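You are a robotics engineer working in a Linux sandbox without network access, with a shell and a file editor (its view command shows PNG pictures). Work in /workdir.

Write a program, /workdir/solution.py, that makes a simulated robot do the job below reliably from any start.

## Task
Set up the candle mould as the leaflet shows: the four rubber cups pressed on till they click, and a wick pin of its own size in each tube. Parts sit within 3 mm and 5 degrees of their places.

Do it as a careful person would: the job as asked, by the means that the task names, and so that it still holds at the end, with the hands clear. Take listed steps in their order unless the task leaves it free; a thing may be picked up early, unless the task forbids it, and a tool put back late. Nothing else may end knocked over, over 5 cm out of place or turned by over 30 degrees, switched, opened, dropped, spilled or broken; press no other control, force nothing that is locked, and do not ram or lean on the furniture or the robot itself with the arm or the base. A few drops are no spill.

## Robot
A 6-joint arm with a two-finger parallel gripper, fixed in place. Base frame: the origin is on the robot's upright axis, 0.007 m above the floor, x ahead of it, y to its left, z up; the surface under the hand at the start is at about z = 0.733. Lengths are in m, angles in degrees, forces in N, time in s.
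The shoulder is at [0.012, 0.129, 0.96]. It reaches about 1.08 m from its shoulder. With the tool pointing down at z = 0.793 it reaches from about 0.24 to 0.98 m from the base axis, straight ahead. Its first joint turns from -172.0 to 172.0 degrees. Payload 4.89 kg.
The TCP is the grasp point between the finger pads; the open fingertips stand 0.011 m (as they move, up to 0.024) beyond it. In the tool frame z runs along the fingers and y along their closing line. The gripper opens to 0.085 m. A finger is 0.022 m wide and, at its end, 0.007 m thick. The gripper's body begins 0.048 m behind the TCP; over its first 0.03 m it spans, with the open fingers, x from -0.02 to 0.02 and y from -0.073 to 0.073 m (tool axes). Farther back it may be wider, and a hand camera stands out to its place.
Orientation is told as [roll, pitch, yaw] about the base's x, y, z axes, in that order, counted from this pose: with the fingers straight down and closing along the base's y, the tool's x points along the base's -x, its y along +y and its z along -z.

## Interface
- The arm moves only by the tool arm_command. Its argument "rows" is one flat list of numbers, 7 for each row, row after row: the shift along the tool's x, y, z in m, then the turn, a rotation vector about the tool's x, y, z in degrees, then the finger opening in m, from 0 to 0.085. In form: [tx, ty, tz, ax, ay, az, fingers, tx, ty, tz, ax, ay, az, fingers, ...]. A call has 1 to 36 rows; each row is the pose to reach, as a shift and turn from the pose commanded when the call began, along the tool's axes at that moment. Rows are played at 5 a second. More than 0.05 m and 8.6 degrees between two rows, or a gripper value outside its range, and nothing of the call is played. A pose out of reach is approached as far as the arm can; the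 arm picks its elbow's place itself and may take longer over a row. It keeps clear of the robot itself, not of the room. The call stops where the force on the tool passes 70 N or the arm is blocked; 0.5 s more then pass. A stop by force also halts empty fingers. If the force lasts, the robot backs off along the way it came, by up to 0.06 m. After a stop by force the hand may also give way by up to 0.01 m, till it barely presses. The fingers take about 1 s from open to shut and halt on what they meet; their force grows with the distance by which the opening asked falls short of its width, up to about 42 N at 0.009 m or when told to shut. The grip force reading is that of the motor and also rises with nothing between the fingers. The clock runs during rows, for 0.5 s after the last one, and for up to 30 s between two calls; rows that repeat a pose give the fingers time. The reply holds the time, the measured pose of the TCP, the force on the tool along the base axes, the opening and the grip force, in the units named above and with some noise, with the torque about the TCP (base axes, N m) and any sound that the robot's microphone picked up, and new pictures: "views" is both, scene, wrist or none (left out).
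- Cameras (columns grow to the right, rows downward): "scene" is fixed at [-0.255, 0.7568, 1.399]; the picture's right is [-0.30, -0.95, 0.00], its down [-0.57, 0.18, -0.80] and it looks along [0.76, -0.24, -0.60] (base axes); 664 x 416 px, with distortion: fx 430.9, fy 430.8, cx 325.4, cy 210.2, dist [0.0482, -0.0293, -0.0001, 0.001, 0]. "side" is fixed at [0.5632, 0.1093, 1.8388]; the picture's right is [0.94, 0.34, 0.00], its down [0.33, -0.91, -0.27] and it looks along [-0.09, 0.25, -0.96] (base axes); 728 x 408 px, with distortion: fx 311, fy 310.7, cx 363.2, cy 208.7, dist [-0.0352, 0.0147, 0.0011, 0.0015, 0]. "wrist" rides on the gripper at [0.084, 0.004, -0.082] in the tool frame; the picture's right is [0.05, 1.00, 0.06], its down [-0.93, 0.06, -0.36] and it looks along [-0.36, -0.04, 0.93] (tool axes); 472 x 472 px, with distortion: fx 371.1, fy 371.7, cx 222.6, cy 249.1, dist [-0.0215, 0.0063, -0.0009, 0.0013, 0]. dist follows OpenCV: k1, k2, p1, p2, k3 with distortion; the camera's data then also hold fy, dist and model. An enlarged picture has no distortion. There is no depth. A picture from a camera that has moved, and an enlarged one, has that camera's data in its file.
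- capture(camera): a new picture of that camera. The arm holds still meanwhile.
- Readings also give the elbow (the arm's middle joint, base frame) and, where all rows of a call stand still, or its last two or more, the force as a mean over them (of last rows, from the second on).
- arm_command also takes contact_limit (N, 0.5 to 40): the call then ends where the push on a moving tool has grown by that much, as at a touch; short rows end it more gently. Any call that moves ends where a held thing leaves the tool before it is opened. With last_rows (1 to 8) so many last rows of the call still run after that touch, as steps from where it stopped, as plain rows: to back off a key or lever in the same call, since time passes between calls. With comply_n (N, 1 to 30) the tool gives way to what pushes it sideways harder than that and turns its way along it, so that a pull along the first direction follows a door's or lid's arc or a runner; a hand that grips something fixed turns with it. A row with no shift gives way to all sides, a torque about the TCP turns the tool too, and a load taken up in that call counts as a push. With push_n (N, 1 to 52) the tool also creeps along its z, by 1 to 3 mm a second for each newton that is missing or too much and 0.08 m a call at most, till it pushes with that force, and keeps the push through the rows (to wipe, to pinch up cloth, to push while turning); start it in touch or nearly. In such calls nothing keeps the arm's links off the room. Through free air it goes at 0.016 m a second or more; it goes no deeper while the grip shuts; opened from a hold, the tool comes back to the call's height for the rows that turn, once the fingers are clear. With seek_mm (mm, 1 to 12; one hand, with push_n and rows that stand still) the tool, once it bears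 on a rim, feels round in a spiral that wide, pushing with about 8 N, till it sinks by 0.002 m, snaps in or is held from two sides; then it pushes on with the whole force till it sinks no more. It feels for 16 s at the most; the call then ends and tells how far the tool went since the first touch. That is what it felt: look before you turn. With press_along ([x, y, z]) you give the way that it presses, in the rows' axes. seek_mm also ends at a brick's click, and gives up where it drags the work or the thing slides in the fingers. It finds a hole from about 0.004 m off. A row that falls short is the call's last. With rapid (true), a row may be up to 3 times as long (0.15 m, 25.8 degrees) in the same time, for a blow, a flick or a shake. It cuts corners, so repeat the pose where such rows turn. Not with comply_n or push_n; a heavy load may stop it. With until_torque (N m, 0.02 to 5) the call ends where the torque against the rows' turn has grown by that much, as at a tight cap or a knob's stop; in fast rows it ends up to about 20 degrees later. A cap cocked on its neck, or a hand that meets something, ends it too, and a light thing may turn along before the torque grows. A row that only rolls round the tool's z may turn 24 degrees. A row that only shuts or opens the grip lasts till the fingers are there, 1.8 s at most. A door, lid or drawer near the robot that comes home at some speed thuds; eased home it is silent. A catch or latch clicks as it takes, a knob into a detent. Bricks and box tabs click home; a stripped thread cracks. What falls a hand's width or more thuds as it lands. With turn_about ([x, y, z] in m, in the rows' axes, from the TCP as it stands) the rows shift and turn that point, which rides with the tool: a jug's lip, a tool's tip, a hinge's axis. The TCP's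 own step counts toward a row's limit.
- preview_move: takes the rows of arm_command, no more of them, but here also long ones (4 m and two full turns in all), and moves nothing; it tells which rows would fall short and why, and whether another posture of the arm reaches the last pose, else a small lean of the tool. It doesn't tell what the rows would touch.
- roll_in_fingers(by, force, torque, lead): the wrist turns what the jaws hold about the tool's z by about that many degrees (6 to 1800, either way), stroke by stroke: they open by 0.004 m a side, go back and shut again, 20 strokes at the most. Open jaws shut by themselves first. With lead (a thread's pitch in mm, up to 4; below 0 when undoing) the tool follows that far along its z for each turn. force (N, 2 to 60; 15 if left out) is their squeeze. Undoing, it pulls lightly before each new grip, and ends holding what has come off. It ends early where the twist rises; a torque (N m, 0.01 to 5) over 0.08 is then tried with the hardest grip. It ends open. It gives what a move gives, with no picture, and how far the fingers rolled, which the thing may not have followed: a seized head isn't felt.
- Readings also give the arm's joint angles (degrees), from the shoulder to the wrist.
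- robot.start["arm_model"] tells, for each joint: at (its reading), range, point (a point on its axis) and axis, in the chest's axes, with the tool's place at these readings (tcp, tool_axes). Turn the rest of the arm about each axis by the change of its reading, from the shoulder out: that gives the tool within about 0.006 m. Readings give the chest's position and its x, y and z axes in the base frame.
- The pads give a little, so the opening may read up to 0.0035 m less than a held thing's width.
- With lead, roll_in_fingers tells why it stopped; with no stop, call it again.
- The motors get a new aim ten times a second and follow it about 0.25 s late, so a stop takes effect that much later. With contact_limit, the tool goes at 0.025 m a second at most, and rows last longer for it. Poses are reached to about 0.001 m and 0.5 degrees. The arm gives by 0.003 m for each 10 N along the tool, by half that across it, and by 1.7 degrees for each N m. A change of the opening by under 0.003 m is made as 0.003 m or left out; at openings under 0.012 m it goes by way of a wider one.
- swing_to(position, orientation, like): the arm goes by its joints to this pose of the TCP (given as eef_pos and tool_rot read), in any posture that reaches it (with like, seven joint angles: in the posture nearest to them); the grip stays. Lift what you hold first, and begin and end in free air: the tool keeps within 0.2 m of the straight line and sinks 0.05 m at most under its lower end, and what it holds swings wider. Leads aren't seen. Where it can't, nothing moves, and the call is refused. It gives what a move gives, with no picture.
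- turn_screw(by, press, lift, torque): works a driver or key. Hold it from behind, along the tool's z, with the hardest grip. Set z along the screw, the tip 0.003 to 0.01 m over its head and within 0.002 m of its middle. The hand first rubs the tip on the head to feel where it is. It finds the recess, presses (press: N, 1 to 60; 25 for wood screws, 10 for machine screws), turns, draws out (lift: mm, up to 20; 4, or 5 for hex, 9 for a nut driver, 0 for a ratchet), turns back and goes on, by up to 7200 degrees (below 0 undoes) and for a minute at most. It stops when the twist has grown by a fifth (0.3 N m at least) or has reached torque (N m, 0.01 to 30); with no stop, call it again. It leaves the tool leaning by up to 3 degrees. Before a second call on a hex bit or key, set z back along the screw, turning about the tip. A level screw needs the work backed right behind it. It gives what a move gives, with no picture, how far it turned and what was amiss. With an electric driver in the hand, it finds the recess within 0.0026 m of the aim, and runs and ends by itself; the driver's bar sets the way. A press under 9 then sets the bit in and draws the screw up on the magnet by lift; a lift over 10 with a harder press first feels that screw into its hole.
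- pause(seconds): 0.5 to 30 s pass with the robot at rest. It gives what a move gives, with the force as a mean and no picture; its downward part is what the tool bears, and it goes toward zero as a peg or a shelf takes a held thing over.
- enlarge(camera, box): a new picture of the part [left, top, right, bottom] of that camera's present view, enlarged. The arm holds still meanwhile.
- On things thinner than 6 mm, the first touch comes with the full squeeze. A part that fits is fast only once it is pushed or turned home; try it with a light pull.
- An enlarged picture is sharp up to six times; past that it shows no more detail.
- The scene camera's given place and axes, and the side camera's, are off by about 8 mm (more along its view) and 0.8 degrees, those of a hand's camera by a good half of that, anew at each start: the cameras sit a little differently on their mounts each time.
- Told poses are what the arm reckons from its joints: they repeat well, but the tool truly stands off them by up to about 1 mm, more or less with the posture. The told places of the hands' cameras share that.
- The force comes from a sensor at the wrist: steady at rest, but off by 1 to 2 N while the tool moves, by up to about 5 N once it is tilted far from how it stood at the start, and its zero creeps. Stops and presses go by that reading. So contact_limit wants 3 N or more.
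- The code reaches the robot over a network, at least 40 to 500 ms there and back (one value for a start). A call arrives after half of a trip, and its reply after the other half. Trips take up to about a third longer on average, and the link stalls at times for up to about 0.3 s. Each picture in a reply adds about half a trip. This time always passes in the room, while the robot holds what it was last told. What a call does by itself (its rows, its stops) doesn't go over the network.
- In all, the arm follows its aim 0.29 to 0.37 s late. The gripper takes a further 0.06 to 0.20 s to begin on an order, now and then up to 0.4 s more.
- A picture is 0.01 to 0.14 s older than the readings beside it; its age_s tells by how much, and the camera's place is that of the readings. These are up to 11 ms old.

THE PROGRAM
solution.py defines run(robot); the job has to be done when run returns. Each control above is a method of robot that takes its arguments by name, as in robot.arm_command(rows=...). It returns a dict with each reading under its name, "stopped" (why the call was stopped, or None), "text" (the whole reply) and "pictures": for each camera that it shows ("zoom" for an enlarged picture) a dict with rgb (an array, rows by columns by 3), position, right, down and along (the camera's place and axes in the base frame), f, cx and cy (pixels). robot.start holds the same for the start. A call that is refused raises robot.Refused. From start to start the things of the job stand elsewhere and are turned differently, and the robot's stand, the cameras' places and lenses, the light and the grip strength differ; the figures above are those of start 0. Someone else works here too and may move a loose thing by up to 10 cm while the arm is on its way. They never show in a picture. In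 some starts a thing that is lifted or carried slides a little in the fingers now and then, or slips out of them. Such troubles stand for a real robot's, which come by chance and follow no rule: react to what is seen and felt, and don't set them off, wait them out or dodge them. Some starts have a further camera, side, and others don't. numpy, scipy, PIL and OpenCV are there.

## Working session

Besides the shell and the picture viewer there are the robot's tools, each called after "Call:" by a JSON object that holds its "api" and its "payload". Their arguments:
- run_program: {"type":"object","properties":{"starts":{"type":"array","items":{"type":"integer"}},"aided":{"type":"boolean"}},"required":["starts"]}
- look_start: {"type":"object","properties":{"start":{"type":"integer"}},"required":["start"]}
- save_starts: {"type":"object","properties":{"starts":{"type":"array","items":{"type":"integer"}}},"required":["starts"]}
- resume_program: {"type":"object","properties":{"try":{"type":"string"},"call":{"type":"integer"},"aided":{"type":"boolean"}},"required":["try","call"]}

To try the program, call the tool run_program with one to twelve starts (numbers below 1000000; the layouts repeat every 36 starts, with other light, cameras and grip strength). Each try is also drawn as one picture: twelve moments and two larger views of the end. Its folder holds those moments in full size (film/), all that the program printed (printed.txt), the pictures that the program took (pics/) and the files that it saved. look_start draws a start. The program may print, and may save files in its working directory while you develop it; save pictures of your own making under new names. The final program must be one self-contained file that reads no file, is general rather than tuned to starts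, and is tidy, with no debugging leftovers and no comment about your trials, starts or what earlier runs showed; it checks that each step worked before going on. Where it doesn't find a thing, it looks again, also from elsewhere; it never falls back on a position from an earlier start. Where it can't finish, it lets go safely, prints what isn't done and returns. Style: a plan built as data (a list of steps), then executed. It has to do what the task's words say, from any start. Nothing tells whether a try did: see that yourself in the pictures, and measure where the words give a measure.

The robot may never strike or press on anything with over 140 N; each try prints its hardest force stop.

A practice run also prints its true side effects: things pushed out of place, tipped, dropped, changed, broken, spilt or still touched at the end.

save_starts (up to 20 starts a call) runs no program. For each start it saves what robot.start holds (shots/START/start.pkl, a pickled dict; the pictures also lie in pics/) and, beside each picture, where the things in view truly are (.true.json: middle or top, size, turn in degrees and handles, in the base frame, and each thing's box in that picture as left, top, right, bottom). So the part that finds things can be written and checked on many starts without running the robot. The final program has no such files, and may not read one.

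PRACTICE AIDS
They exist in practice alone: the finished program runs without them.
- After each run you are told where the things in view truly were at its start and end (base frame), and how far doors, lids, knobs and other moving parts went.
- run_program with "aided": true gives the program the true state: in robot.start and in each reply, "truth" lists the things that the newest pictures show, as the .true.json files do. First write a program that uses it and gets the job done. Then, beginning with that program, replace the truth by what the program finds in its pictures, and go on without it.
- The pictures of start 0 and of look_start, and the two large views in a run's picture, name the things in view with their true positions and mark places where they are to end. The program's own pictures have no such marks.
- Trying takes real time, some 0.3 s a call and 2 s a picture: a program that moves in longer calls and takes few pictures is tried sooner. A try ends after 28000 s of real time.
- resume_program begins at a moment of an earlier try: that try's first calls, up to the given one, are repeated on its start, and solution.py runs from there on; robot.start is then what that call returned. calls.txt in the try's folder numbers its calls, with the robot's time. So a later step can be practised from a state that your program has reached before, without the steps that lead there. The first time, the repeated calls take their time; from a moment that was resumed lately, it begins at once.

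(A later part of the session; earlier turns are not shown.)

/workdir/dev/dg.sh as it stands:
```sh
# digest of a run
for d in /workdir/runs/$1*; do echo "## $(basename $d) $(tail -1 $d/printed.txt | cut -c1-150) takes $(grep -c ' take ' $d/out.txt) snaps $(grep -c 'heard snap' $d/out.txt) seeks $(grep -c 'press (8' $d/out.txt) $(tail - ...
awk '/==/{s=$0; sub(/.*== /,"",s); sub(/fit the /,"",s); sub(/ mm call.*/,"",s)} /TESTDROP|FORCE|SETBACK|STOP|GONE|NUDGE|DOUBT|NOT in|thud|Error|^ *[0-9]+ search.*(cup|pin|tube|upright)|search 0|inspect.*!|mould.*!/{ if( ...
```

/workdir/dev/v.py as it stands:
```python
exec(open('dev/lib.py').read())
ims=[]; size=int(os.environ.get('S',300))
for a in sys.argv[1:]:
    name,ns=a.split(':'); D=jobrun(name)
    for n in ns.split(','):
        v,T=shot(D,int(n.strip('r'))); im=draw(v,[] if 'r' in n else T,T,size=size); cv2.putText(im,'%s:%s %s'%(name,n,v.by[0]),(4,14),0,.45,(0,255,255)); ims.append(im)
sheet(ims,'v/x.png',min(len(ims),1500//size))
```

Call:
{"api": "run_program", "payload": {"starts": [125,126,127,131]}}

```text
start 125: the program ran to its end; ended at 884 s after 523 calls; force stops 0; side effects: none; picture: runs/044_start125/film.png
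truly, at the start (base frame, m): candle mould base middle [0.601, 0.48, 0.756], turned 54.0 degrees; oak upright middle [0.32, 0.819, 0.8], turned 131.0 degrees; oak upright middle [0.405, 0.719, 0.8], turned 132.0 degrees; holed rail middle [0.418, 0.817, 0.761], turned -49.0 degrees; slim pewter tube middle [0.625, 0.262, 0.752], turned 127.0 degrees; slim wick pin middle [0.743, 0.539, 0.755], turned 176.0 degrees; stout pewter tube middle [0.855, 0.162, 0.793], turned -176.0 degrees; stout wick pin middle [0.683, 0.153, 0.752], turned -31.0 degrees; stout pewter tube middle [0.974, 0.269, 0.793], turned 110.0 degrees; stout wick pin middle [0.738, 0.106, 0.752], turned -30.0 degrees; slim pewter tube middle [0.789, 0.349, 0.801], turned -31.0 degrees; slim wick pin middle [0.762, 0.273, 0.778], turned 166.0 degrees; rubber cup middle [0.226, 0.716, 0.748], turned -62.0 degrees; rubber cup middle [0.327, 0.745, 0.756], turned -117.0 degrees; rubber cup middle [0.455, 0.693, 0.756], turned 135.0 degrees; rubber cup middle [0.373, 0.771, 0.756], turned 103.0 degrees
truly, at the end (base frame, m): candle mould base middle [0.601, 0.48, 0.756], turned 54.0 degrees; oak upright middle [0.534, 0.387, 0.803], turned 144.0 degrees; oak upright middle [0.668, 0.572, 0.803], turned 144.0 degrees; holed rail middle [0.602, 0.48, 0.842], turned -126.0 degrees; slim pewter tube middle [0.646, 0.541, 0.814], turned 162.0 degrees; slim wick pin middle [0.646, 0.541, 0.857], turned -157.0 degrees; stout pewter tube middle [0.586, 0.458, 0.814], turned 151.0 degrees; stout wick pin middle [0.619, 0.502, 0.857], turned 37.0 degrees; stout pewter tube middle [0.618, 0.502, 0.814], turned -26.0 degrees; stout wick pin middle [0.586, 0.458, 0.857], turned -106.0 degrees; slim pewter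 tube middle [0.558, 0.418, 0.814], turned 45.0 degrees; slim wick pin middle [0.557, 0.418, 0.857], turned 170.0 degrees; rubber cup middle [0.556, 0.418, 0.759], turned 44.0 degrees; rubber cup middle [0.585, 0.458, 0.759], turned 65.0 degrees; rubber cup middle [0.645, 0.541, 0.759], turned 159.0 degrees; rubber cup middle [0.617, 0.502, 0.759], turned 51.0 degrees
The candle mould is set up.

start 126: the program ran to its end; ended at 1095 s after 610 calls; force stops 0; side effects: none; picture: runs/044_start126/film.png
truly, at the start (base frame, m): candle mould base middle [0.46, 0.552, 0.761], turned -109.0 degrees; oak upright middle [0.124, 0.856, 0.805], turned 139.0 degrees; oak upright middle [0.246, 0.783, 0.805], turned 142.0 degrees; holed rail middle [0.24, 0.881, 0.767], turned -38.0 degrees; slim pewter tube middle [0.55, 0.389, 0.759], turned 152.0 degrees; slim wick pin middle [0.657, 0.568, 0.761], turned 82.0 degrees; stout pewter tube middle [0.68, 0.258, 0.799], turned 164.0 degrees; stout wick pin middle [0.869, 0.367, 0.757], turned -102.0 degrees; stout pewter tube middle [0.782, 0.215, 0.799], turned -51.0 degrees; stout wick pin middle [0.728, 0.39, 0.765], turned 69.0 degrees; slim pewter tube middle [0.614, 0.487, 0.764], turned -119.0 degrees; slim wick pin middle [0.643, 0.349, 0.761], turned 68.0 degrees; rubber cup middle [0.004, 0.828, 0.754], turned -29.0 degrees; rubber cup middle [0.112, 0.787, 0.761], turned -50.0 degrees; rubber cup middle [0.245, 0.648, 0.754], turned -120.0 degrees; rubber cup middle [0.291, 0.688, 0.754], turned 135.0 degrees
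truly, at the end (base frame, m): candle mould base middle [0.46, 0.552, 0.761], turned -109.0 degrees; oak upright middle [0.497, 0.66, 0.809], turned -19.0 degrees; oak upright middle [0.422, 0.444, 0.809], turned -19.0 degrees; holed rail middle [0.46, 0.552, 0.847], turned 71.0 degrees; slim pewter tube middle [0.486, 0.624, 0.819], turned 159.0 degrees; slim wick pin middle [0.485, 0.624, 0.863], turned -176.0 degrees; stout pewter tube middle [0.469, 0.577, 0.819], turned 163.0 degrees; stout wick pin middle [0.468, 0.577, 0.863], turned 93.0 degrees; stout pewter tube middle [0.451, 0.527, 0.819], turned 2.0 degrees; stout wick pin middle [0.452, 0.527, 0.863], turned -49.0 degrees; slim pewter tube middle [0.435, 0.481, 0.819], turned 157.0 degrees; slim wick pin middle [0.435, 0.482, 0.863], turned -175.0 degrees; rubber cup middle [0.435, 0.481, 0.765], turned 92.0 degrees; rubber cup middle [0.485, 0.624, 0.765], turned 6.0 degrees; rubber cup middle [0.469, 0.578, 0.765], turned 177.0 degrees; rubber cup middle [0.451, 0.526, 0.765], turned 94.0 degrees
The candle mould is set up.

start 127: the program ran to its end; ended at 1172 s after 659 calls; force stops 0; side effects: none; picture: runs/044_start127/film.png
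truly, at the start (base frame, m): candle mould base middle [0.666, 0.441, 0.763], turned 51.0 degrees; oak upright middle [0.331, 0.73, 0.809], turned 134.0 degrees; oak upright middle [0.415, 0.609, 0.809], turned 135.0 degrees; holed rail middle [0.433, 0.733, 0.769], turned -46.0 degrees; slim pewter tube middle [0.637, 0.276, 0.759], turned 17.0 degrees; slim wick pin middle [0.742, 0.208, 0.787], turned 170.0 degrees; stout pewter tube middle [0.993, 0.211, 0.802], turned 125.0 degrees; stout wick pin middle [0.853, 0.176, 0.77], turned 179.0 degrees; stout pewter tube middle [0.937, 0.091, 0.802], turned 120.0 degrees; stout wick pin middle [0.764, 0.109, 0.759], turned -147.0 degrees; slim pewter tube middle [0.71, 0.149, 0.759], turned -123.0 degrees; slim wick pin middle [0.731, 0.389, 0.762], turned 46.0 degrees; rubber cup middle [0.272, 0.599, 0.755], turned 93.0 degrees; rubber cup middle [0.471, 0.56, 0.755], turned -14.0 degrees; rubber cup middle [0.382, 0.673, 0.763], turned 150.0 degrees; rubber cup middle [0.402, 0.53, 0.763], turned 82.0 degrees
truly, at the end (base frame, m): candle mould base middle [0.666, 0.441, 0.763], turned 51.0 degrees; oak upright middle [0.592, 0.348, 0.813], turned -39.0 degrees; oak upright middle [0.741, 0.535, 0.813], turned 141.0 degrees; holed rail middle [0.666, 0.442, 0.853], turned -129.0 degrees; slim pewter tube middle [0.617, 0.38, 0.824], turned 93.0 degrees; slim wick pin middle [0.716, 0.505, 0.869], turned -94.0 degrees; stout pewter tube middle [0.649, 0.42, 0.824], turned -151.0 degrees; stout wick pin middle [0.649, 0.42, 0.869], turned 80.0 degrees; stout pewter tube middle [0.684, 0.465, 0.824], turned -103.0 degrees; stout wick pin middle [0.684, 0.465, 0.869], turned 84.0 degrees; slim pewter tube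 middle [0.716, 0.504, 0.824], turned 166.0 degrees; slim wick pin middle [0.617, 0.381, 0.869], turned 166.0 degrees; rubber cup middle [0.716, 0.503, 0.767], turned 125.0 degrees; rubber cup middle [0.684, 0.463, 0.767], turned 122.0 degrees; rubber cup middle [0.648, 0.419, 0.767], turned 79.0 degrees; rubber cup middle [0.617, 0.379, 0.767], turned -63.0 degrees
The candle mould is set up.

start 131: the program ran to its end; ended at 1271 s after 578 calls; force stops 0; side effects: none; picture: runs/044_start131/film.png
truly, at the start (base frame, m): candle mould base middle [0.61, 0.59, 0.764], turned 74.0 degrees; oak upright middle [0.242, 0.845, 0.808], turned 137.0 degrees; oak upright middle [0.326, 0.734, 0.808], turned 134.0 degrees; holed rail middle [0.339, 0.853, 0.769], turned -43.0 degrees; slim pewter tube middle [0.736, 0.475, 0.808], turned 63.0 degrees; slim wick pin middle [0.777, 0.426, 0.786], turned 177.0 degrees; stout pewter tube middle [0.965, 0.274, 0.801], turned -83.0 degrees; stout wick pin middle [0.728, 0.179, 0.76], turned 4.0 degrees; stout pewter tube middle [0.899, 0.402, 0.801], turned -151.0 degrees; stout wick pin middle [0.751, 0.285, 0.786], turned 46.0 degrees; slim pewter tube middle [0.587, 0.368, 0.761], turned 66.0 degrees; slim wick pin middle [0.707, 0.422, 0.771], turned 47.0 degrees; rubber cup middle [0.155, 0.742, 0.756], turned -4.0 degrees; rubber cup middle [0.383, 0.733, 0.764], turned -107.0 degrees; rubber cup middle [0.263, 0.669, 0.76], turned 53.0 degrees; rubber cup middle [0.387, 0.666, 0.756], turned 78.0 degrees
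truly, at the end (base frame, m): candle mould base middle [0.61, 0.59, 0.764], turned 74.0 degrees; oak upright middle [0.642, 0.699, 0.811], turned -16.0 degrees; oak upright middle [0.579, 0.481, 0.811], turned 164.0 degrees; holed rail middle [0.611, 0.59, 0.849], turned -106.0 degrees; slim pewter tube middle [0.591, 0.518, 0.821], turned -123.0 degrees; slim wick pin middle [0.591, 0.518, 0.865], turned -132.0 degrees; stout pewter tube middle [0.619, 0.617, 0.821], turned 62.0 degrees; stout wick pin middle [0.619, 0.616, 0.865], turned 103.0 degrees; stout pewter tube middle [0.604, 0.564, 0.821], turned 146.0 degrees; stout wick pin middle [0.604, 0.564, 0.865], turned 80.0 degrees; slim pewter tube middle [0.632, 0.662, 0.821], turned 145.0 degrees; slim wick pin middle [0.633, 0.662, 0.865], turned 51.0 degrees; rubber cup middle [0.589, 0.518, 0.768], turned 58.0 degrees; rubber cup middle [0.618, 0.616, 0.768], turned 167.0 degrees; rubber cup middle [0.631, 0.663, 0.768], turned -84.0 degrees; rubber cup middle [0.603, 0.564, 0.768], turned 64.0 degrees
The candle mould is set up.
```

```bash
cd /workdir && rm -f runs/044*/pics/* && bash dev/dg.sh 044 22
```

```text
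## 044_start125 The candle mould is set up. takes 17 snaps 4 seeks 1  884 END fmax 5.2 cpu 97 mem 653
## 044_start126 The candle mould is set up. takes 22 snaps 4 seeks 0 1095 END fmax 2.2 cpu 149 mem 679
  -- cup at -29
 161   DOUBT cup[0.245 0.648 0.754]/0 v25:0.05/109
 161 SETBACK the cup is no longer where it was v25:0.05/109 call 107
 167 inspect cup[0.243 0.652 0.754]/180 [-1.7 4.4 0.2] v26:0.02/76! 
 182 search 1/1 2s v28-30 cup[0.256 0.553 0.753]/0:1.80
  -- stout pin at +29
 842 SETBACK the fingers met something beside the stout pin v126:0.84/129 call 480
## 044_start127 The candle mould is set up. takes 23 snaps 4 seeks 0 1171 END fmax 2.2 cpu 105 mem 639
  -- cup at -81
 160   DOUBT squeezed cup[0.717 0.503 0.792]/0 v23:0.16/64
 160 SETBACK the cup has slipped  call 104
 180 inspect cup[0.575 0.547 0.755]/14 [0 1.3 0.7] v24:0.19/108! 
 197 search 1/1 2s v26-28 cup[0.573 0.551 0.755]/179:1.00
  -- cup at +29
 378   STOP row 5: the held thing left the tool
  -- upright at -122
 529   STOP row 6: the held thing left the tool
 536 SETBACK the upright didn't come with the hand  call 311
  -- stout pin at +29
 941   STOP row 5: the held thing left the tool
 943 SETBACK the stout pin didn't get to its place  call 528
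 958 search 1/1 4s v142-144 stout pin[0.853 0.177 0.77]/60:1.13
## 044_start131 The candle mould is set up. takes 19 snaps 4 seeks 2 1268 END fmax 2.2 cpu 126 mem 639
  -- stout tube at -29
 634   heard thud
 634   STOP row 7: the held thing left the tool
 637 SETBACK the stout tube didn't get to its place  call 305
 655 search 1/1 6s v78-80 stout tube[1.02 0.378 0.767]/86:1.30
  -- slim pin at +81
1150   DOUBT slim pin[0.545 0.381 0.802]/75 v139:0.38/110
1150 SETBACK the slim pin has slipped  call 523
```

```bash
cd /workdir && sed -n '/cup at -81/,/cup at -29/p' runs/044_start127/out.txt | cut -c1-130 | head -24; sed -n '/slim pin at +81/,/check/p' runs/044_start131/out.txt | cut -c1-130 | head -12; grep -B4 -A8 "met something" runs/044_start126/out.txt | cut -c1-130; S=300 python3 dev/v.py "044_start127:22,23r" "044_start131:138,139" "044_start126:126"
```

```text
 134 == fit the cup at -81 mm call 88
 142 inspect cup[0.402 0.53 0.762]/0 [-0.1 0.2 0.2] v19:0.91/81 v20:0.93/107 
 142 take cost 0.1 hold 0 tilt 0>0 open +14 call 92
 148   lower short 0.2 
 153   held [0.2 0.1] -0.1 w-5.8/11N v21:0.86/110 v22:0.83/69 
 160   DOUBT squeezed cup[0.717 0.503 0.792]/0 v23:0.16/64
 160   held [0 0] 0.0 w-6.8/4N v23:0.16/64 
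 160 SETBACK the cup has slipped  call 104
 171   lower short 0.1 
 180 inspect cup[0.575 0.547 0.755]/14 [0 1.3 0.7] v24:0.19/108! 
 197 search 1/1 2s v26-28 cup[0.573 0.551 0.755]/179:1.00
 207 inspect cup[0.273 0.599 0.754]/0 [0.1 0.3 -0.1] v29:0.92/81 v30:0.93/107 
 207 take cost 0.1 hold 0 tilt 0>0 open +22 call 134
 213   lower short 0.3 
 217   held [-0.1 -0.1] -0.0 w-5.0/10N v31:0.89/110 v32:0.85/77 
 231   held [0 0] -0.0 w-5.0/10N v33:0.81/82 
 231   mould [0.1 -0.4 0] v33:0.73/176 
 234   lower short 7.0 touch
 245   mould [0.1 0 -0.2] v35:0.71/239 
 245 inspect cup[0.716 0.503 0.768]/0 [-0.2 0 1.9] v34:0.89/108 v35:0.91/110 
 251   lower short 6.8 touch
 254   press (14,) [0.3 0.4 -0.5] [-1.0, -1.4, 14.4] None
 254   heard snap
 256   press (26,) [0.5 -0.5 -1.1] [-5.6, -4.3, 25.9] None
1102 == fit the slim pin at +81 mm call 508
1110 inspect slim pin[0.708 0.422 0.771]/110 [-0.1 -0.4 0.1] v135:0.83/159 v136:0.83/140 
1110 take cost 18.8 hold 3 tilt 12>57 open +14 call 512
1131   lower short 0.0 
1136   held [0 0] 0.0 w-0.2/25N v137:0.88/115 v138:0.85/113 
1150   DOUBT slim pin[0.545 0.381 0.802]/75 v139:0.38/110
1150   held [0 0] 0.0 w-0.9/22N v139:0.38/110 
1150 SETBACK the slim pin has slipped  call 523
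1171   lower short 3.4 touch
1182 inspect slim pin[0.442 0.575 0.763]/110 [1.9 -0.4 -3.1] v140:0.88/158 v141:0.87/151 
1182 take cost 7.9 hold 1 tilt 20>15 open +22 call 534
1190   lower short 0.1 
 813 inspect stout pin[0.728 0.39 0.765]/68 [-0.1 0.7 0.6] v124:0.77/180 v125:0.78/184 
 813 take cost 23.5 hold 3 tilt 14>17 open +14 call 464
 832   lower short 9.3 touch
 842 search 1/1 1s v127-128 rack[0.701 0.416 0.768]/1:1.49
 842 SETBACK the fingers met something beside the stout pin v126:0.84/129 call 480
 849 inspect stout pin[0.728 0.389 0.765]/68 [0.1 -0.4 0.5] v129:0.66/177 v130:0.74/165 
 849 take cost 26.5 hold 3 tilt 14>17 open +9 call 484
 864   lower short -0.6 
 869   held [-0.3 -0.2] -0.1 w-0.3/20N v131:0.83/132 v132:0.79/136 
 881   held [0 0.2] -0.1 w-0.3/19N v133:0.80/135 
 884   lower short 1.5 touch
 893 inspect stout pin[0.336 0.62 0.758]/68 [0.8 0 0.1] v134:0.80/181 v135:0.81/173 
 893 take cost 2.4 hold 0 tilt 38>30 open +32 call 501
```

View /workdir/v/x.png

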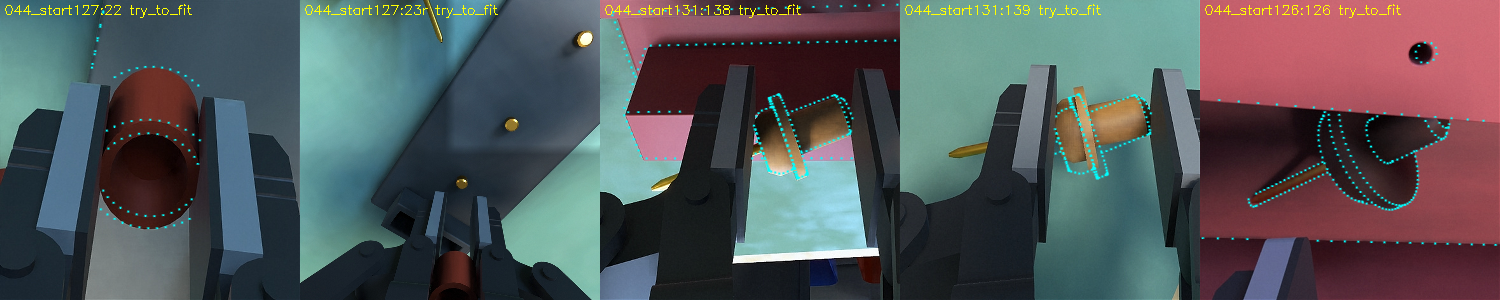

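```bash
cd /workdir && cat parts/*.py > solution.py && wc -l solution.py && awk 'length>120' solution.py; (python3 -m pyflakes solution.py || true) 2>&1 | head; grep -n "open(\|pickle\|truth\|print(\|TODO\|debug" solution.py; cat parts/10_geometry.py; sed -n '135,240p' parts/60_grasps.py; python3 - <<'EOF'
import ast,re
s=open('solution.py').read(); t=ast.parse(s)
names=[n.name for n in ast.walk(t) if isinstance(n,(ast.FunctionDef,ast.ClassDef))]+[x.id for n in t.body if isinstance(n,ast.Assign) for tt in n.targets for x in ast.walk(tt) if isinstance(x,ast.Name)]+[a.asname or a.name for n in t.body if isinstance(n,(ast.Import,ast.ImportFrom)) for a in n.names]
print('unused',[n for n in set(names) if len(re.findall(r'\b%s\b'%n,s))<2])
EOF
```

```text
2281 solution.py
python3.13: No module named pyflakes
2279:            print(f"Stopped, as {trouble}. Not done: {'; '.join(step.title for step in PLAN[number:])}.")
2281:    print("The candle mould is set up.")
"""Sets up the candle mould: cups, uprights, rail, tubes and wick pins, in the leaflet's order.

The wrist camera finds each thing by matching the edges of a drawing of it. The base's studs gauge
the kit's size, the table's height and the camera's mount. Each part is then looked at closely, taken,
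put down and taken anew if it lies badly, lined up by eye, lowered by feel, and looked at again in its
seat. The steps are listed in PLAN, at the end of the file.
"""

from collections import Counter
from contextlib import suppress
from dataclasses import dataclass
from functools import lru_cache
from itertools import combinations, product
from typing import Callable, NamedTuple

import cv2
import numpy as np
from scipy.optimize import least_squares
from scipy.spatial import cKDTree
from scipy.spatial.transform import Rotation

MM = 0.001
X, Y, Z = np.eye(3)


# ---------------------------------------------------------------- geometry

def unit(v):
    return v / np.maximum(np.linalg.norm(v, axis=-1, keepdims=True), 1e-12)


def turn(axis, degrees):
    """Rotation matrix about a unit axis; an array of angles gives a stack of them."""
    return Rotation.from_rotvec(np.multiply.outer(np.radians(degrees), axis)).as_matrix()


def pose(rotation=np.eye(3), place=(0, 0, 0)):
    """Homogeneous transform; stacks of rotations or places give a stack."""
    stack = np.broadcast_shapes(np.shape(rotation)[:-2], np.shape(place)[:-1])
    T = np.zeros(stack + (4, 4))
    T[..., :3, :3], T[..., :3, 3], T[..., 3, 3] = rotation, place, 1
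    return T


def inverse(T):
    back = np.swapaxes(T[..., :3, :3], -1, -2)
    return pose(back, -(back @ T[..., :3, 3:])[..., 0])


def apply(T, points):
    return np.asarray(points) @ T[:3, :3].T + T[:3, 3]


def shifted(T, by):
    return pose(T[..., :3, :3], T[..., :3, 3] + by)


def turned(T, rotation, about):
    return pose(rotation, about - rotation @ about) @ T


def frame(z, x_hint=X):
    """Axes with the given z, and x as near to the hint as can be."""
    z = unit(np.asarray(z, float))
    y = np.cross(z, x_hint)
    y = unit(y if np.linalg.norm(y) > 1e-6 else np.cross(z, np.roll(x_hint, 1)))
    return np.column_stack([np.cross(y, z), y, z])


def rotation_vector(R):
    return Rotation.from_matrix(R).as_rotvec(degrees=True)


def angle_between(a, b):
    return np.degrees(np.arccos(np.clip(np.sum(unit(a) * unit(b), axis=-1), -1, 1)))


def bearing(v):
    return np.degrees(np.arctan2(v[..., 1], v[..., 0]))


def spaced(a, b, step):
    return np.linspace(a, b, int(np.ceil(np.linalg.norm(np.subtract(b, a)) / step + 0.013)) + 1)


class Shape:
    """A body made of boxes and turned profiles. It is drawn in mm and kept in m.

    It has convex solids (to tell what hides what), weighted edge samples (to match
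    with pictures) and a skin of points (to keep the hand clear of it).
    """

    SIDES = 12

    def __init__(self, scale=1.0, step=2.0):
        self.mm, self.step = scale * MM, step
        self.planes = np.zeros((0, self.SIDES + 2, 4))
        self.creases = np.zeros((0, 7))
        self.flanks = np.zeros((0, 6))
        self.skin = np.zeros((0, 3))

    def _add_solid(self, normals, offsets, skin):
        planes = np.column_stack([normals, np.multiply(offsets, self.mm)])
        self.planes = np.concatenate([self.planes, np.resize(planes, (1, self.SIDES + 2, 4))])
        self.skin = np.vstack([self.skin, skin * self.mm])
        self.middle = (self.skin.min(0) + self.skin.max(0)) / 2
        self.radius = np.linalg.norm(self.skin - self.middle, axis=1).max()

    def _add_crease(self, points, tangents, weight):
        if weight:
            rows = np.column_stack([points * self.mm, unit(tangents), np.full(len(points), weight)])
            self.creases = np.vstack([self.creases, rows])

    def line(self, a, b, weight=1.0):
        marks = spaced(a, b, self.step)
        self._add_crease((marks[1:] + marks[:-1]) / 2, np.diff(marks, axis=0), weight)

    def rectangle(self, xs, ys, z, weight=1.0):
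        for k in range(2):
            self.line((xs[0], ys[k], z), (xs[1], ys[k], z), weight)
            self.line((xs[k], ys[0], z), (xs[k], ys[1], z), weight)

    @staticmethod
    def _spokes(count):
        return turn(Z, np.arange(count) * 360 / count)[:, :, 0]

    def ring(self, radius, z, weight=1.0, at=(0, 0)):
        out = self._spokes(max(10, int(2 * np.pi * radius / self.step)))
        self._add_crease(out * radius + (*at, z), np.cross(Z, out), weight)

    def box(self, xs, ys, zs, top=0.0, sides=0.0, foot=0.0):
        """A solid box; top, sides and foot weigh how well those edges show."""
        low, high = np.sort([xs, ys, zs], axis=1).T
        grid = np.array(list(product(*(spaced(a, b, 4.0) for a, b in zip(low, high)))))
        outside = np.any(np.isclose(grid, low) | np.isclose(grid, high), axis=1)
        self._add_solid(np.vstack([np.eye(3), -np.eye(3)]), np.r_[high, -low], grid[outside])
        self.rectangle(xs, ys, zs[1], top)
        self.rectangle(xs, ys, zs[0], foot)
        for x, y in product(xs, ys):
            self.line((x, y, zs[0]), (x, y, zs[1]), sides)

    def lathe(self, profile, at=(0, 0), weight=1.0):
        """A turned solid from (radius, height, weight of the ring there), bottom to top."""
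        for radius, z, ring_weight in profile:
            self.ring(radius, z, ring_weight, at)
        for (r0, z0, _), (r1, z1, _) in zip(profile, profile[1:]):
            if z1 <= z0:
                continue
            slope, inset = (r1 - r0) / (z1 - z0), np.cos(np.pi / self.SIDES)
            length = np.hypot(1, slope * inset)
            normals = np.vstack([(self._spokes(self.SIDES) - slope * inset * Z) / length, Z, -Z])
            offsets = np.r_[[(r0 - slope * z0) * inset / length] * self.SIDES, z1, -z0]
            skin = [self._spokes(4 * int(0.55 * r + 1)) * r + (*at, z)
                    for r, z in spaced((r0, z0), (r1, z1), 4.0)]
            self._add_solid(normals, offsets + normals[:, :2] @ at, np.vstack(skin))
            marks = spaced((r0, z0), (r1, z1), self.step) * self.mm
            rows = [(at[0] * self.mm, at[1] * self.mm, z, r, slope, weight)
                    for r, z in (marks[1:] + marks[:-1]) / 2]
            self.flanks = np.vstack([self.flanks, rows])

    def flatten(self, share):
        """Squashes what is drawn so far along y."""
        self.planes[..., 1] /= share
        self.creases[:, [1, 4]] *= share
        self.flanks = self.flanks[:0]

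    def hides(self, points, eye, grow):
        """Which of the points the body, grown by a margin, hides from the eye."""
        normals, offsets = self.planes[..., :3].reshape(-1, 3), self.planes[..., 3].ravel() + grow
        along = points @ normals.T
        slope = (eye @ normals.T - along).reshape(len(points), *self.planes.shape[:2])
        slope[np.abs(slope) < 1e-12] = 1e-12
        cut = (offsets - along).reshape(slope.shape) / slope
        enter = np.where(slope < 0, cut, 0).max(-1)
        leave = np.where(slope > 0, cut, 1).min(-1)
        return np.any(enter < leave, axis=1)

    def distance(self, points):
        """Distance of the points from the body, a little short at corners; negative inside."""
        gaps = points @ self.planes[..., :3].reshape(-1, 3).T - self.planes[..., 3].ravel()
        return gaps.reshape(len(points), *self.planes.shape[:2]).max(-1).min(-1)

    def outline(self, eye):
        """Rows of (point, tangent, weight) for the edges that an eye at this place sees."""
        centres, (radius, slope, weight) = self.flanks[:, :3], self.flanks[:, 3:].T
        to_eye = eye - centres
        toward = unit(to_eye * (1, 1, 0))
        cosine = (radius + slope * to_eye[:, 2]) / np.maximum(np.hypot(*to_eye[:, :2].T), 1e-9)
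        sine = np.sqrt(np.maximum(1 - cosine ** 2, 0))
        rows = [self.creases]
        for side in (-1, 1):
            out = toward * cosine[:, None] + np.cross(Z, toward) * side * sine[:, None]
            limb = [centres + out * radius[:, None], unit(Z + out * slope[:, None]), weight]
            rows.append(np.column_stack(limb)[sine > 0.2])
        rows = np.vstack(rows)
        return rows[~self.hides(rows[:, :3], eye, -0.15 * MM)]


def spins(thing):
    """The turns round its axis that leave a thing as it is."""
    return pose(turn(Z, np.arange(0, 360, 10 if thing.family in ROUND else 180)))


def nearest_spin(thing, goal):
    """Of the poses that look like the goal, the one that takes the least turning."""
    x = thing.pose[:3, 0]
    return pose(frame(goal[:3, 2], x if thing.family in ROUND else goal[:3, 0] * (goal[:3, 0] @ x)), goal[:3, 3])


def resting_poses(thing, spot, tilt):
    """Poses of a thing that rests on a spot at some tilt, turned this way and that."""
    yaws = [0] if thing.family in ROUND and tilt % 180 == 0 else [-130, -90, -65, -40, 0, 40, 65, 90, 130, 180]
    rotations = turn(Z, bearing(spot) - 90 + np.array(yaws)) @ turn(X, tilt)
    places = spot - rotations @ thing.shape.middle * (1, 1, 0)
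    return list(pose(rotations, places - Z * (thing.shape.skin @ rotations[0, 2]).min()))


class Move(NamedTuple):
    """A way to carry a thing: the tool's pose on it, its width there, the opening to come with, and where it goes."""
    cost: float
    thing: Thing = None
    hold: Hold = None
    grip: np.ndarray = None
    width: float = 0
    opening: float = 0
    goal: np.ndarray = None


def plan_move(thing, goals, rise, others, kinematics, failed, fitting):
    """The cheapest way to take a thing and lower it, by some way, to one of the goals. They lie close together."""
    if thing.family in ROUND:
        thing.pose = pose(frame(thing.axis, Z), thing.pose[:3, 3])
    choices = [grip for hold in HOLDS[thing.kind] if hold.firm or not fitting for grip in grips(thing.shape, hold)]
    on_thing = spins(thing) @ np.array([T for T, *_ in choices])[:, None]
    picks = thing.pose @ on_thing
    places = np.concatenate([goal @ on_thing for goal in goals], axis=1)
    widths, room = np.array([width for _, _, width, _ in choices]), Room(others, kinematics)
    pick_costs = effort(picks, widths, APPROACH, room, 64)
    for T in failed:
        near = np.linalg.norm(picks[..., :3, 3] - T[:3, 3], axis=-1) < 0.015
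        pick_costs += 3 * near * np.exp(-np.sum((picks[..., :3, :3] - T[:3, :3]) ** 2, axis=(-1, -2)) / 0.4)
    place_costs = effort(places, widths, rise, room, 75)
    bounds = pick_costs.min(1) + place_costs.min(1) + [cost for _, cost, *_ in choices]
    best = Move(np.inf)
    if bounds.min() == np.inf:
        return best
    around, between = Site(others + [thing], thing.middle), Site(others, thing.middle)
    there = Site(others, thing.at(goals[0]).middle)
    for k in np.argsort(bounds):
        if bounds[k] >= best.cost:
            break
        _, cost, width, hold = choices[k]
        i = np.flatnonzero(pick_costs[k] < best.cost)
        i = i[(between.gap(picks[k, i], width) > 0.4) & (room.body_gap(picks[k, i]) > 0.006)]
        if not len(i):
            continue
        site, play = (around, (14, 22, 32, 9, 6, 4)) if hold.bite > 1 else (between, (10,))
        openings = np.minimum(width + np.multiply(play, MM), OPEN)
        taking = pick_costs[k, i] + [tightness(site.gap(picks[k, i], opening)) for opening in openings]
        j = np.flatnonzero(cost + taking.min() + place_costs[k] < best.cost)
        j = j[room.body_gap(places[k, j]) > 0.006]
        if not len(j):
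            continue
        gaps = np.minimum(there.gap(places[k, j], width), there.gap(places[k, j], width + hold.release * MM))
        leaving = place_costs[k, j] + tightness(gaps)
        cost += taking.min() + leaving.min()
        if cost < best.cost:
            opening, pick = np.unravel_index(taking.argmin(), taking.shape)
            grip = on_thing[k, i[pick]]
            goal = places[k, j[leaving.argmin()]] @ inverse(grip)
            best = Move(cost, thing, hold, grip, width, openings[opening], goal)
    return best


def plan_nudge(thing, others, kinematics):
    """The two tool poses between which the shut fingers push a thing toward more room, or None."""
    skin, floor = thing.skin[::3] - thing.middle * (1, 1, 0), thing.skin[:, 2].min()
    walls = np.vstack([other.skin for other in others])
    walls = cKDTree(walls[walls[:, 2] > floor + 4 * MM, :2] - thing.middle[:2])
    starts, ways, costs = [], [], []
    for heading in turn(Z, np.arange(0, 360, 15)):
        along, aside, _ = (skin @ heading).T
        gaps = walls.query(skin[:, :2] + heading[:2, 0] * NUDGE)[0]
        cramp = np.mean(0.08 / (np.minimum(gaps, 0.05) + 4 * MM))
        for lane, lean, yaw in product(spaced(aside.min(), aside.max(), 6 * MM), (0, 30), range(0, 360, 90)):
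            R = heading @ turn(Y, -lean) @ FINGERS_DOWN @ turn(Z, yaw)
            tips = along[np.abs(aside - lane) < 0.013].min() - RUN_UP, lane, floor + (3.5 + lean / 5) * MM
            starts.append(pose(R, thing.middle * (1, 1, 0) + heading @ tips - R[:, 2] * tip_reach(SHUT)))
            ways.append(heading[:, 0] * (RUN_UP + NUDGE))
            costs.append(cramp + abs(lane) / thing.shape.radius)
    starts, ways, room = np.array(starts), np.array(ways), Room(others, kinematics)
    ends, widths = shifted(starts, ways), np.full(len(starts), SHUT)
    costs = costs + np.maximum(*(effort(poses, widths, APPROACH, room, 64) for poses in (starts, ends)))
    around, between = Site(others + [thing], thing.middle), Site(others, thing.middle)
    for k in np.argsort(costs)[:np.sum(costs < np.inf)]:
        path = straight(starts[k], ends[k], 5 * MM)
        if min(*around.gap(starts[[k]], SHUT), *between.gap(path, SHUT)) > 1.4 and room.body_gap(path).min() > 0.006:
            return starts[k], ends[k]
    return None


unused ['run']
```

```bash
cd /workdir && cat parts/*.py | cmp - solution.py && md5sum solution.py && cp solution.py final_candidate.py
```

```text
aeee0bb50416b205391fe8f6ef80a272  solution.py
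```

Call:
{"api": "run_program", "payload": {"starts": [128,129,132,133]}}

```text
start 128: the program ran to its end; ended at 1158 s after 611 calls; force stops 0; side effects: none; picture: runs/045_start128/film.png
truly, at the start (base frame, m): candle mould base middle [0.658, 0.311, 0.745], turned 22.0 degrees; oak upright middle [0.418, 0.677, 0.789], turned -53.0 degrees; oak upright middle [0.499, 0.574, 0.789], turned 128.0 degrees; holed rail middle [0.516, 0.671, 0.751], turned -52.0 degrees; slim pewter tube middle [0.874, 0.32, 0.742], turned 80.0 degrees; slim wick pin middle [0.749, 0.037, 0.745], turned 166.0 degrees; stout pewter tube middle [0.971, 0.036, 0.783], turned -42.0 degrees; stout wick pin middle [0.831, -0.066, 0.741], turned 36.0 degrees; stout pewter tube middle [1.016, 0.103, 0.783], turned 63.0 degrees; stout wick pin middle [0.825, 0.004, 0.742], turned -94.0 degrees; slim pewter tube middle [0.727, 0.099, 0.743], turned 97.0 degrees; slim wick pin middle [0.721, 0.279, 0.745], turned -47.0 degrees; rubber cup middle [0.296, 0.61, 0.738], turned 136.0 degrees; rubber cup middle [0.515, 0.521, 0.745], turned -49.0 degrees; rubber cup middle [0.451, 0.487, 0.745], turned -53.0 degrees; rubber cup middle [0.474, 0.626, 0.745], turned -18.0 degrees
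truly, at the end (base frame, m): candle mould base middle [0.658, 0.311, 0.745], turned 22.0 degrees; oak upright middle [0.763, 0.354, 0.793], turned -68.0 degrees; oak upright middle [0.553, 0.267, 0.793], turned 112.0 degrees; holed rail middle [0.658, 0.31, 0.831], turned -158.0 degrees; slim pewter tube middle [0.728, 0.338, 0.803], turned -75.0 degrees; slim wick pin middle [0.589, 0.281, 0.846], turned -88.0 degrees; stout pewter tube middle [0.633, 0.3, 0.803], turned 131.0 degrees; stout wick pin middle [0.634, 0.301, 0.846], turned 45.0 degrees; stout pewter tube middle [0.683, 0.32, 0.803], turned -113.0 degrees; stout wick pin middle [0.683, 0.321, 0.846], turned -13.0 degrees; slim pewter tube middle [0.588, 0.281, 0.803], turned 77.0 degrees; slim wick pin middle [0.729, 0.339, 0.846], turned 164.0 degrees; rubber cup middle [0.683, 0.321, 0.749], turned -132.0 degrees; rubber cup middle [0.633, 0.3, 0.749], turned -157.0 degrees; rubber cup middle [0.588, 0.282, 0.749], turned -70.0 degrees; rubber cup middle [0.728, 0.339, 0.749], turned 74.0 degrees
The candle mould is set up.

start 129: the program ran to its end; ended at 1359 s after 701 calls; force stops 0; side effects: none; picture: runs/045_start129/film.png
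truly, at the start (base frame, m): candle mould base middle [0.539, 0.529, 0.76], turned -132.0 degrees; oak upright middle [0.227, 0.832, 0.804], turned 136.0 degrees; oak upright middle [0.321, 0.741, 0.804], turned 136.0 degrees; holed rail middle [0.325, 0.839, 0.766], turned -44.0 degrees; slim pewter tube middle [0.617, 0.436, 0.763], turned -85.0 degrees; slim wick pin middle [0.73, 0.338, 0.767], turned -61.0 degrees; stout pewter tube middle [0.836, 0.178, 0.797], turned 149.0 degrees; stout wick pin middle [0.731, 0.14, 0.756], turned 17.0 degrees; stout pewter tube middle [0.929, 0.352, 0.797], turned -104.0 degrees; stout wick pin middle [0.672, 0.181, 0.756], turned -60.0 degrees; slim pewter tube middle [0.592, 0.282, 0.757], turned 116.0 degrees; slim wick pin middle [0.582, 0.401, 0.769], turned -150.0 degrees; rubber cup middle [0.14, 0.803, 0.76], turned -172.0 degrees; rubber cup middle [0.337, 0.694, 0.76], turned -59.0 degrees; rubber cup middle [0.374, 0.662, 0.753], turned 143.0 degrees; rubber cup middle [0.233, 0.703, 0.76], turned -58.0 degrees
truly, at the end (base frame, m): candle mould base middle [0.539, 0.529, 0.76], turned -132.0 degrees; oak upright middle [0.462, 0.445, 0.808], turned 138.0 degrees; oak upright middle [0.616, 0.613, 0.808], turned 138.0 degrees; holed rail middle [0.539, 0.529, 0.846], turned 48.0 degrees; slim pewter tube middle [0.489, 0.474, 0.818], turned 71.0 degrees; slim wick pin middle [0.591, 0.586, 0.861], turned -157.0 degrees; stout pewter tube middle [0.557, 0.549, 0.818], turned -41.0 degrees; stout wick pin middle [0.521, 0.51, 0.861], turned 145.0 degrees; stout pewter tube middle [0.521, 0.509, 0.818], turned 121.0 degrees; stout wick pin middle [0.557, 0.55, 0.861], turned -104.0 degrees; slim pewter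 tube middle [0.591, 0.586, 0.818], turned -154.0 degrees; slim wick pin middle [0.489, 0.474, 0.861], turned -35.0 degrees; rubber cup middle [0.59, 0.585, 0.764], turned -117.0 degrees; rubber cup middle [0.488, 0.473, 0.764], turned 102.0 degrees; rubber cup middle [0.557, 0.549, 0.764], turned 78.0 degrees; rubber cup middle [0.521, 0.509, 0.764], turned 1.0 degrees
The candle mould is set up.

start 132: the program ran to its end; ended at 1026 s after 535 calls; force stops 0; side effects: none; picture: runs/045_start132/film.png
truly, at the start (base frame, m): candle mould base middle [0.591, 0.401, 0.764], turned 70.0 degrees; oak upright middle [0.291, 0.711, 0.81], turned 135.0 degrees; oak upright middle [0.387, 0.615, 0.81], turned 135.0 degrees; holed rail middle [0.393, 0.716, 0.77], turned -45.0 degrees; slim pewter tube middle [0.677, 0.132, 0.761], turned -108.0 degrees; slim wick pin middle [0.653, 0.173, 0.764], turned -114.0 degrees; stout pewter tube middle [0.843, 0.127, 0.811], turned 93.0 degrees; stout wick pin middle [0.763, 0.071, 0.761], turned 113.0 degrees; stout pewter tube middle [0.922, 0.044, 0.803], turned 154.0 degrees; stout wick pin middle [0.967, 0.259, 0.761], turned -74.0 degrees; slim pewter tube middle [0.771, 0.213, 0.769], turned -153.0 degrees; slim wick pin middle [0.603, 0.215, 0.764], turned -110.0 degrees; rubber cup middle [0.228, 0.571, 0.757], turned 13.0 degrees; rubber cup middle [0.296, 0.59, 0.765], turned 13.0 degrees; rubber cup middle [0.316, 0.551, 0.765], turned -130.0 degrees; rubber cup middle [0.31, 0.632, 0.765], turned 45.0 degrees
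truly, at the end (base frame, m): candle mould base middle [0.591, 0.401, 0.764], turned 70.0 degrees; oak upright middle [0.631, 0.512, 0.814], turned -20.0 degrees; oak upright middle [0.551, 0.29, 0.814], turned 160.0 degrees; holed rail middle [0.591, 0.401, 0.854], turned -110.0 degrees; slim pewter tube middle [0.564, 0.328, 0.825], turned -141.0 degrees; slim wick pin middle [0.617, 0.476, 0.87], turned -12.0 degrees; stout pewter tube middle [0.581, 0.374, 0.825], turned -127.0 degrees; stout wick pin middle [0.599, 0.427, 0.87], turned 140.0 degrees; stout pewter tube middle [0.6, 0.427, 0.825], turned -135.0 degrees; stout wick pin middle [0.581, 0.375, 0.87], turned -99.0 degrees; slim pewter tube middle [0.616, 0.475, 0.825], turned -155.0 degrees; slim wick pin middle [0.564, 0.327, 0.87], turned 171.0 degrees; rubber cup middle [0.564, 0.327, 0.768], turned -127.0 degrees; rubber cup middle [0.6, 0.428, 0.768], turned -164.0 degrees; rubber cup middle [0.581, 0.375, 0.768], turned -15.0 degrees; rubber cup middle [0.618, 0.475, 0.768], turned -174.0 degrees
The candle mould is set up.

start 133: the program ran to its end; ended at 935 s after 554 calls; force stops 0; side effects: none; picture: runs/045_start133/film.png
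truly, at the start (base frame, m): candle mould base middle [0.532, 0.465, 0.76], turned 17.0 degrees; oak upright middle [0.253, 0.797, 0.805], turned 132.0 degrees; oak upright middle [0.343, 0.696, 0.805], turned 132.0 degrees; holed rail middle [0.354, 0.797, 0.766], turned -48.0 degrees; slim pewter tube middle [0.53, 0.268, 0.757], turned -152.0 degrees; slim wick pin middle [0.679, 0.273, 0.784], turned 32.0 degrees; stout pewter tube middle [0.736, 0.086, 0.799], turned -52.0 degrees; stout wick pin middle [0.712, 0.181, 0.782], turned 50.0 degrees; stout pewter tube middle [0.881, 0.281, 0.799], turned -127.0 degrees; stout wick pin middle [0.678, 0.147, 0.756], turned -142.0 degrees; slim pewter tube middle [0.57, 0.255, 0.757], turned -167.0 degrees; slim wick pin middle [0.648, 0.205, 0.759], turned -112.0 degrees; rubber cup middle [0.143, 0.767, 0.76], turned 107.0 degrees; rubber cup middle [0.304, 0.593, 0.76], turned 87.0 degrees; rubber cup middle [0.322, 0.632, 0.76], turned 21.0 degrees; rubber cup middle [0.29, 0.745, 0.76], turned -164.0 degrees
truly, at the end (base frame, m): candle mould base middle [0.532, 0.465, 0.76], turned 17.0 degrees; oak upright middle [0.645, 0.499, 0.809], turned -73.0 degrees; oak upright middle [0.42, 0.431, 0.809], turned -73.0 degrees; holed rail middle [0.533, 0.465, 0.849], turned 16.0 degrees; slim pewter tube middle [0.458, 0.443, 0.82], turned 33.0 degrees; slim wick pin middle [0.458, 0.443, 0.865], turned -86.0 degrees; stout pewter tube middle [0.56, 0.474, 0.82], turned -45.0 degrees; stout wick pin middle [0.56, 0.474, 0.865], turned -66.0 degrees; stout pewter tube middle [0.506, 0.457, 0.82], turned -19.0 degrees; stout wick pin middle [0.506, 0.458, 0.865], turned 119.0 degrees; slim pewter tube middle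 [0.607, 0.488, 0.82], turned 10.0 degrees; slim wick pin middle [0.607, 0.488, 0.865], turned 5.0 degrees; rubber cup middle [0.506, 0.457, 0.764], turned 151.0 degrees; rubber cup middle [0.607, 0.487, 0.764], turned 69.0 degrees; rubber cup middle [0.559, 0.473, 0.764], turned -86.0 degrees; rubber cup middle [0.458, 0.442, 0.764], turned 143.0 degrees
The candle mould is set up.
```

```bash
cd /workdir && rm -f runs/045*/pics/*
```

```text
(no output)
```

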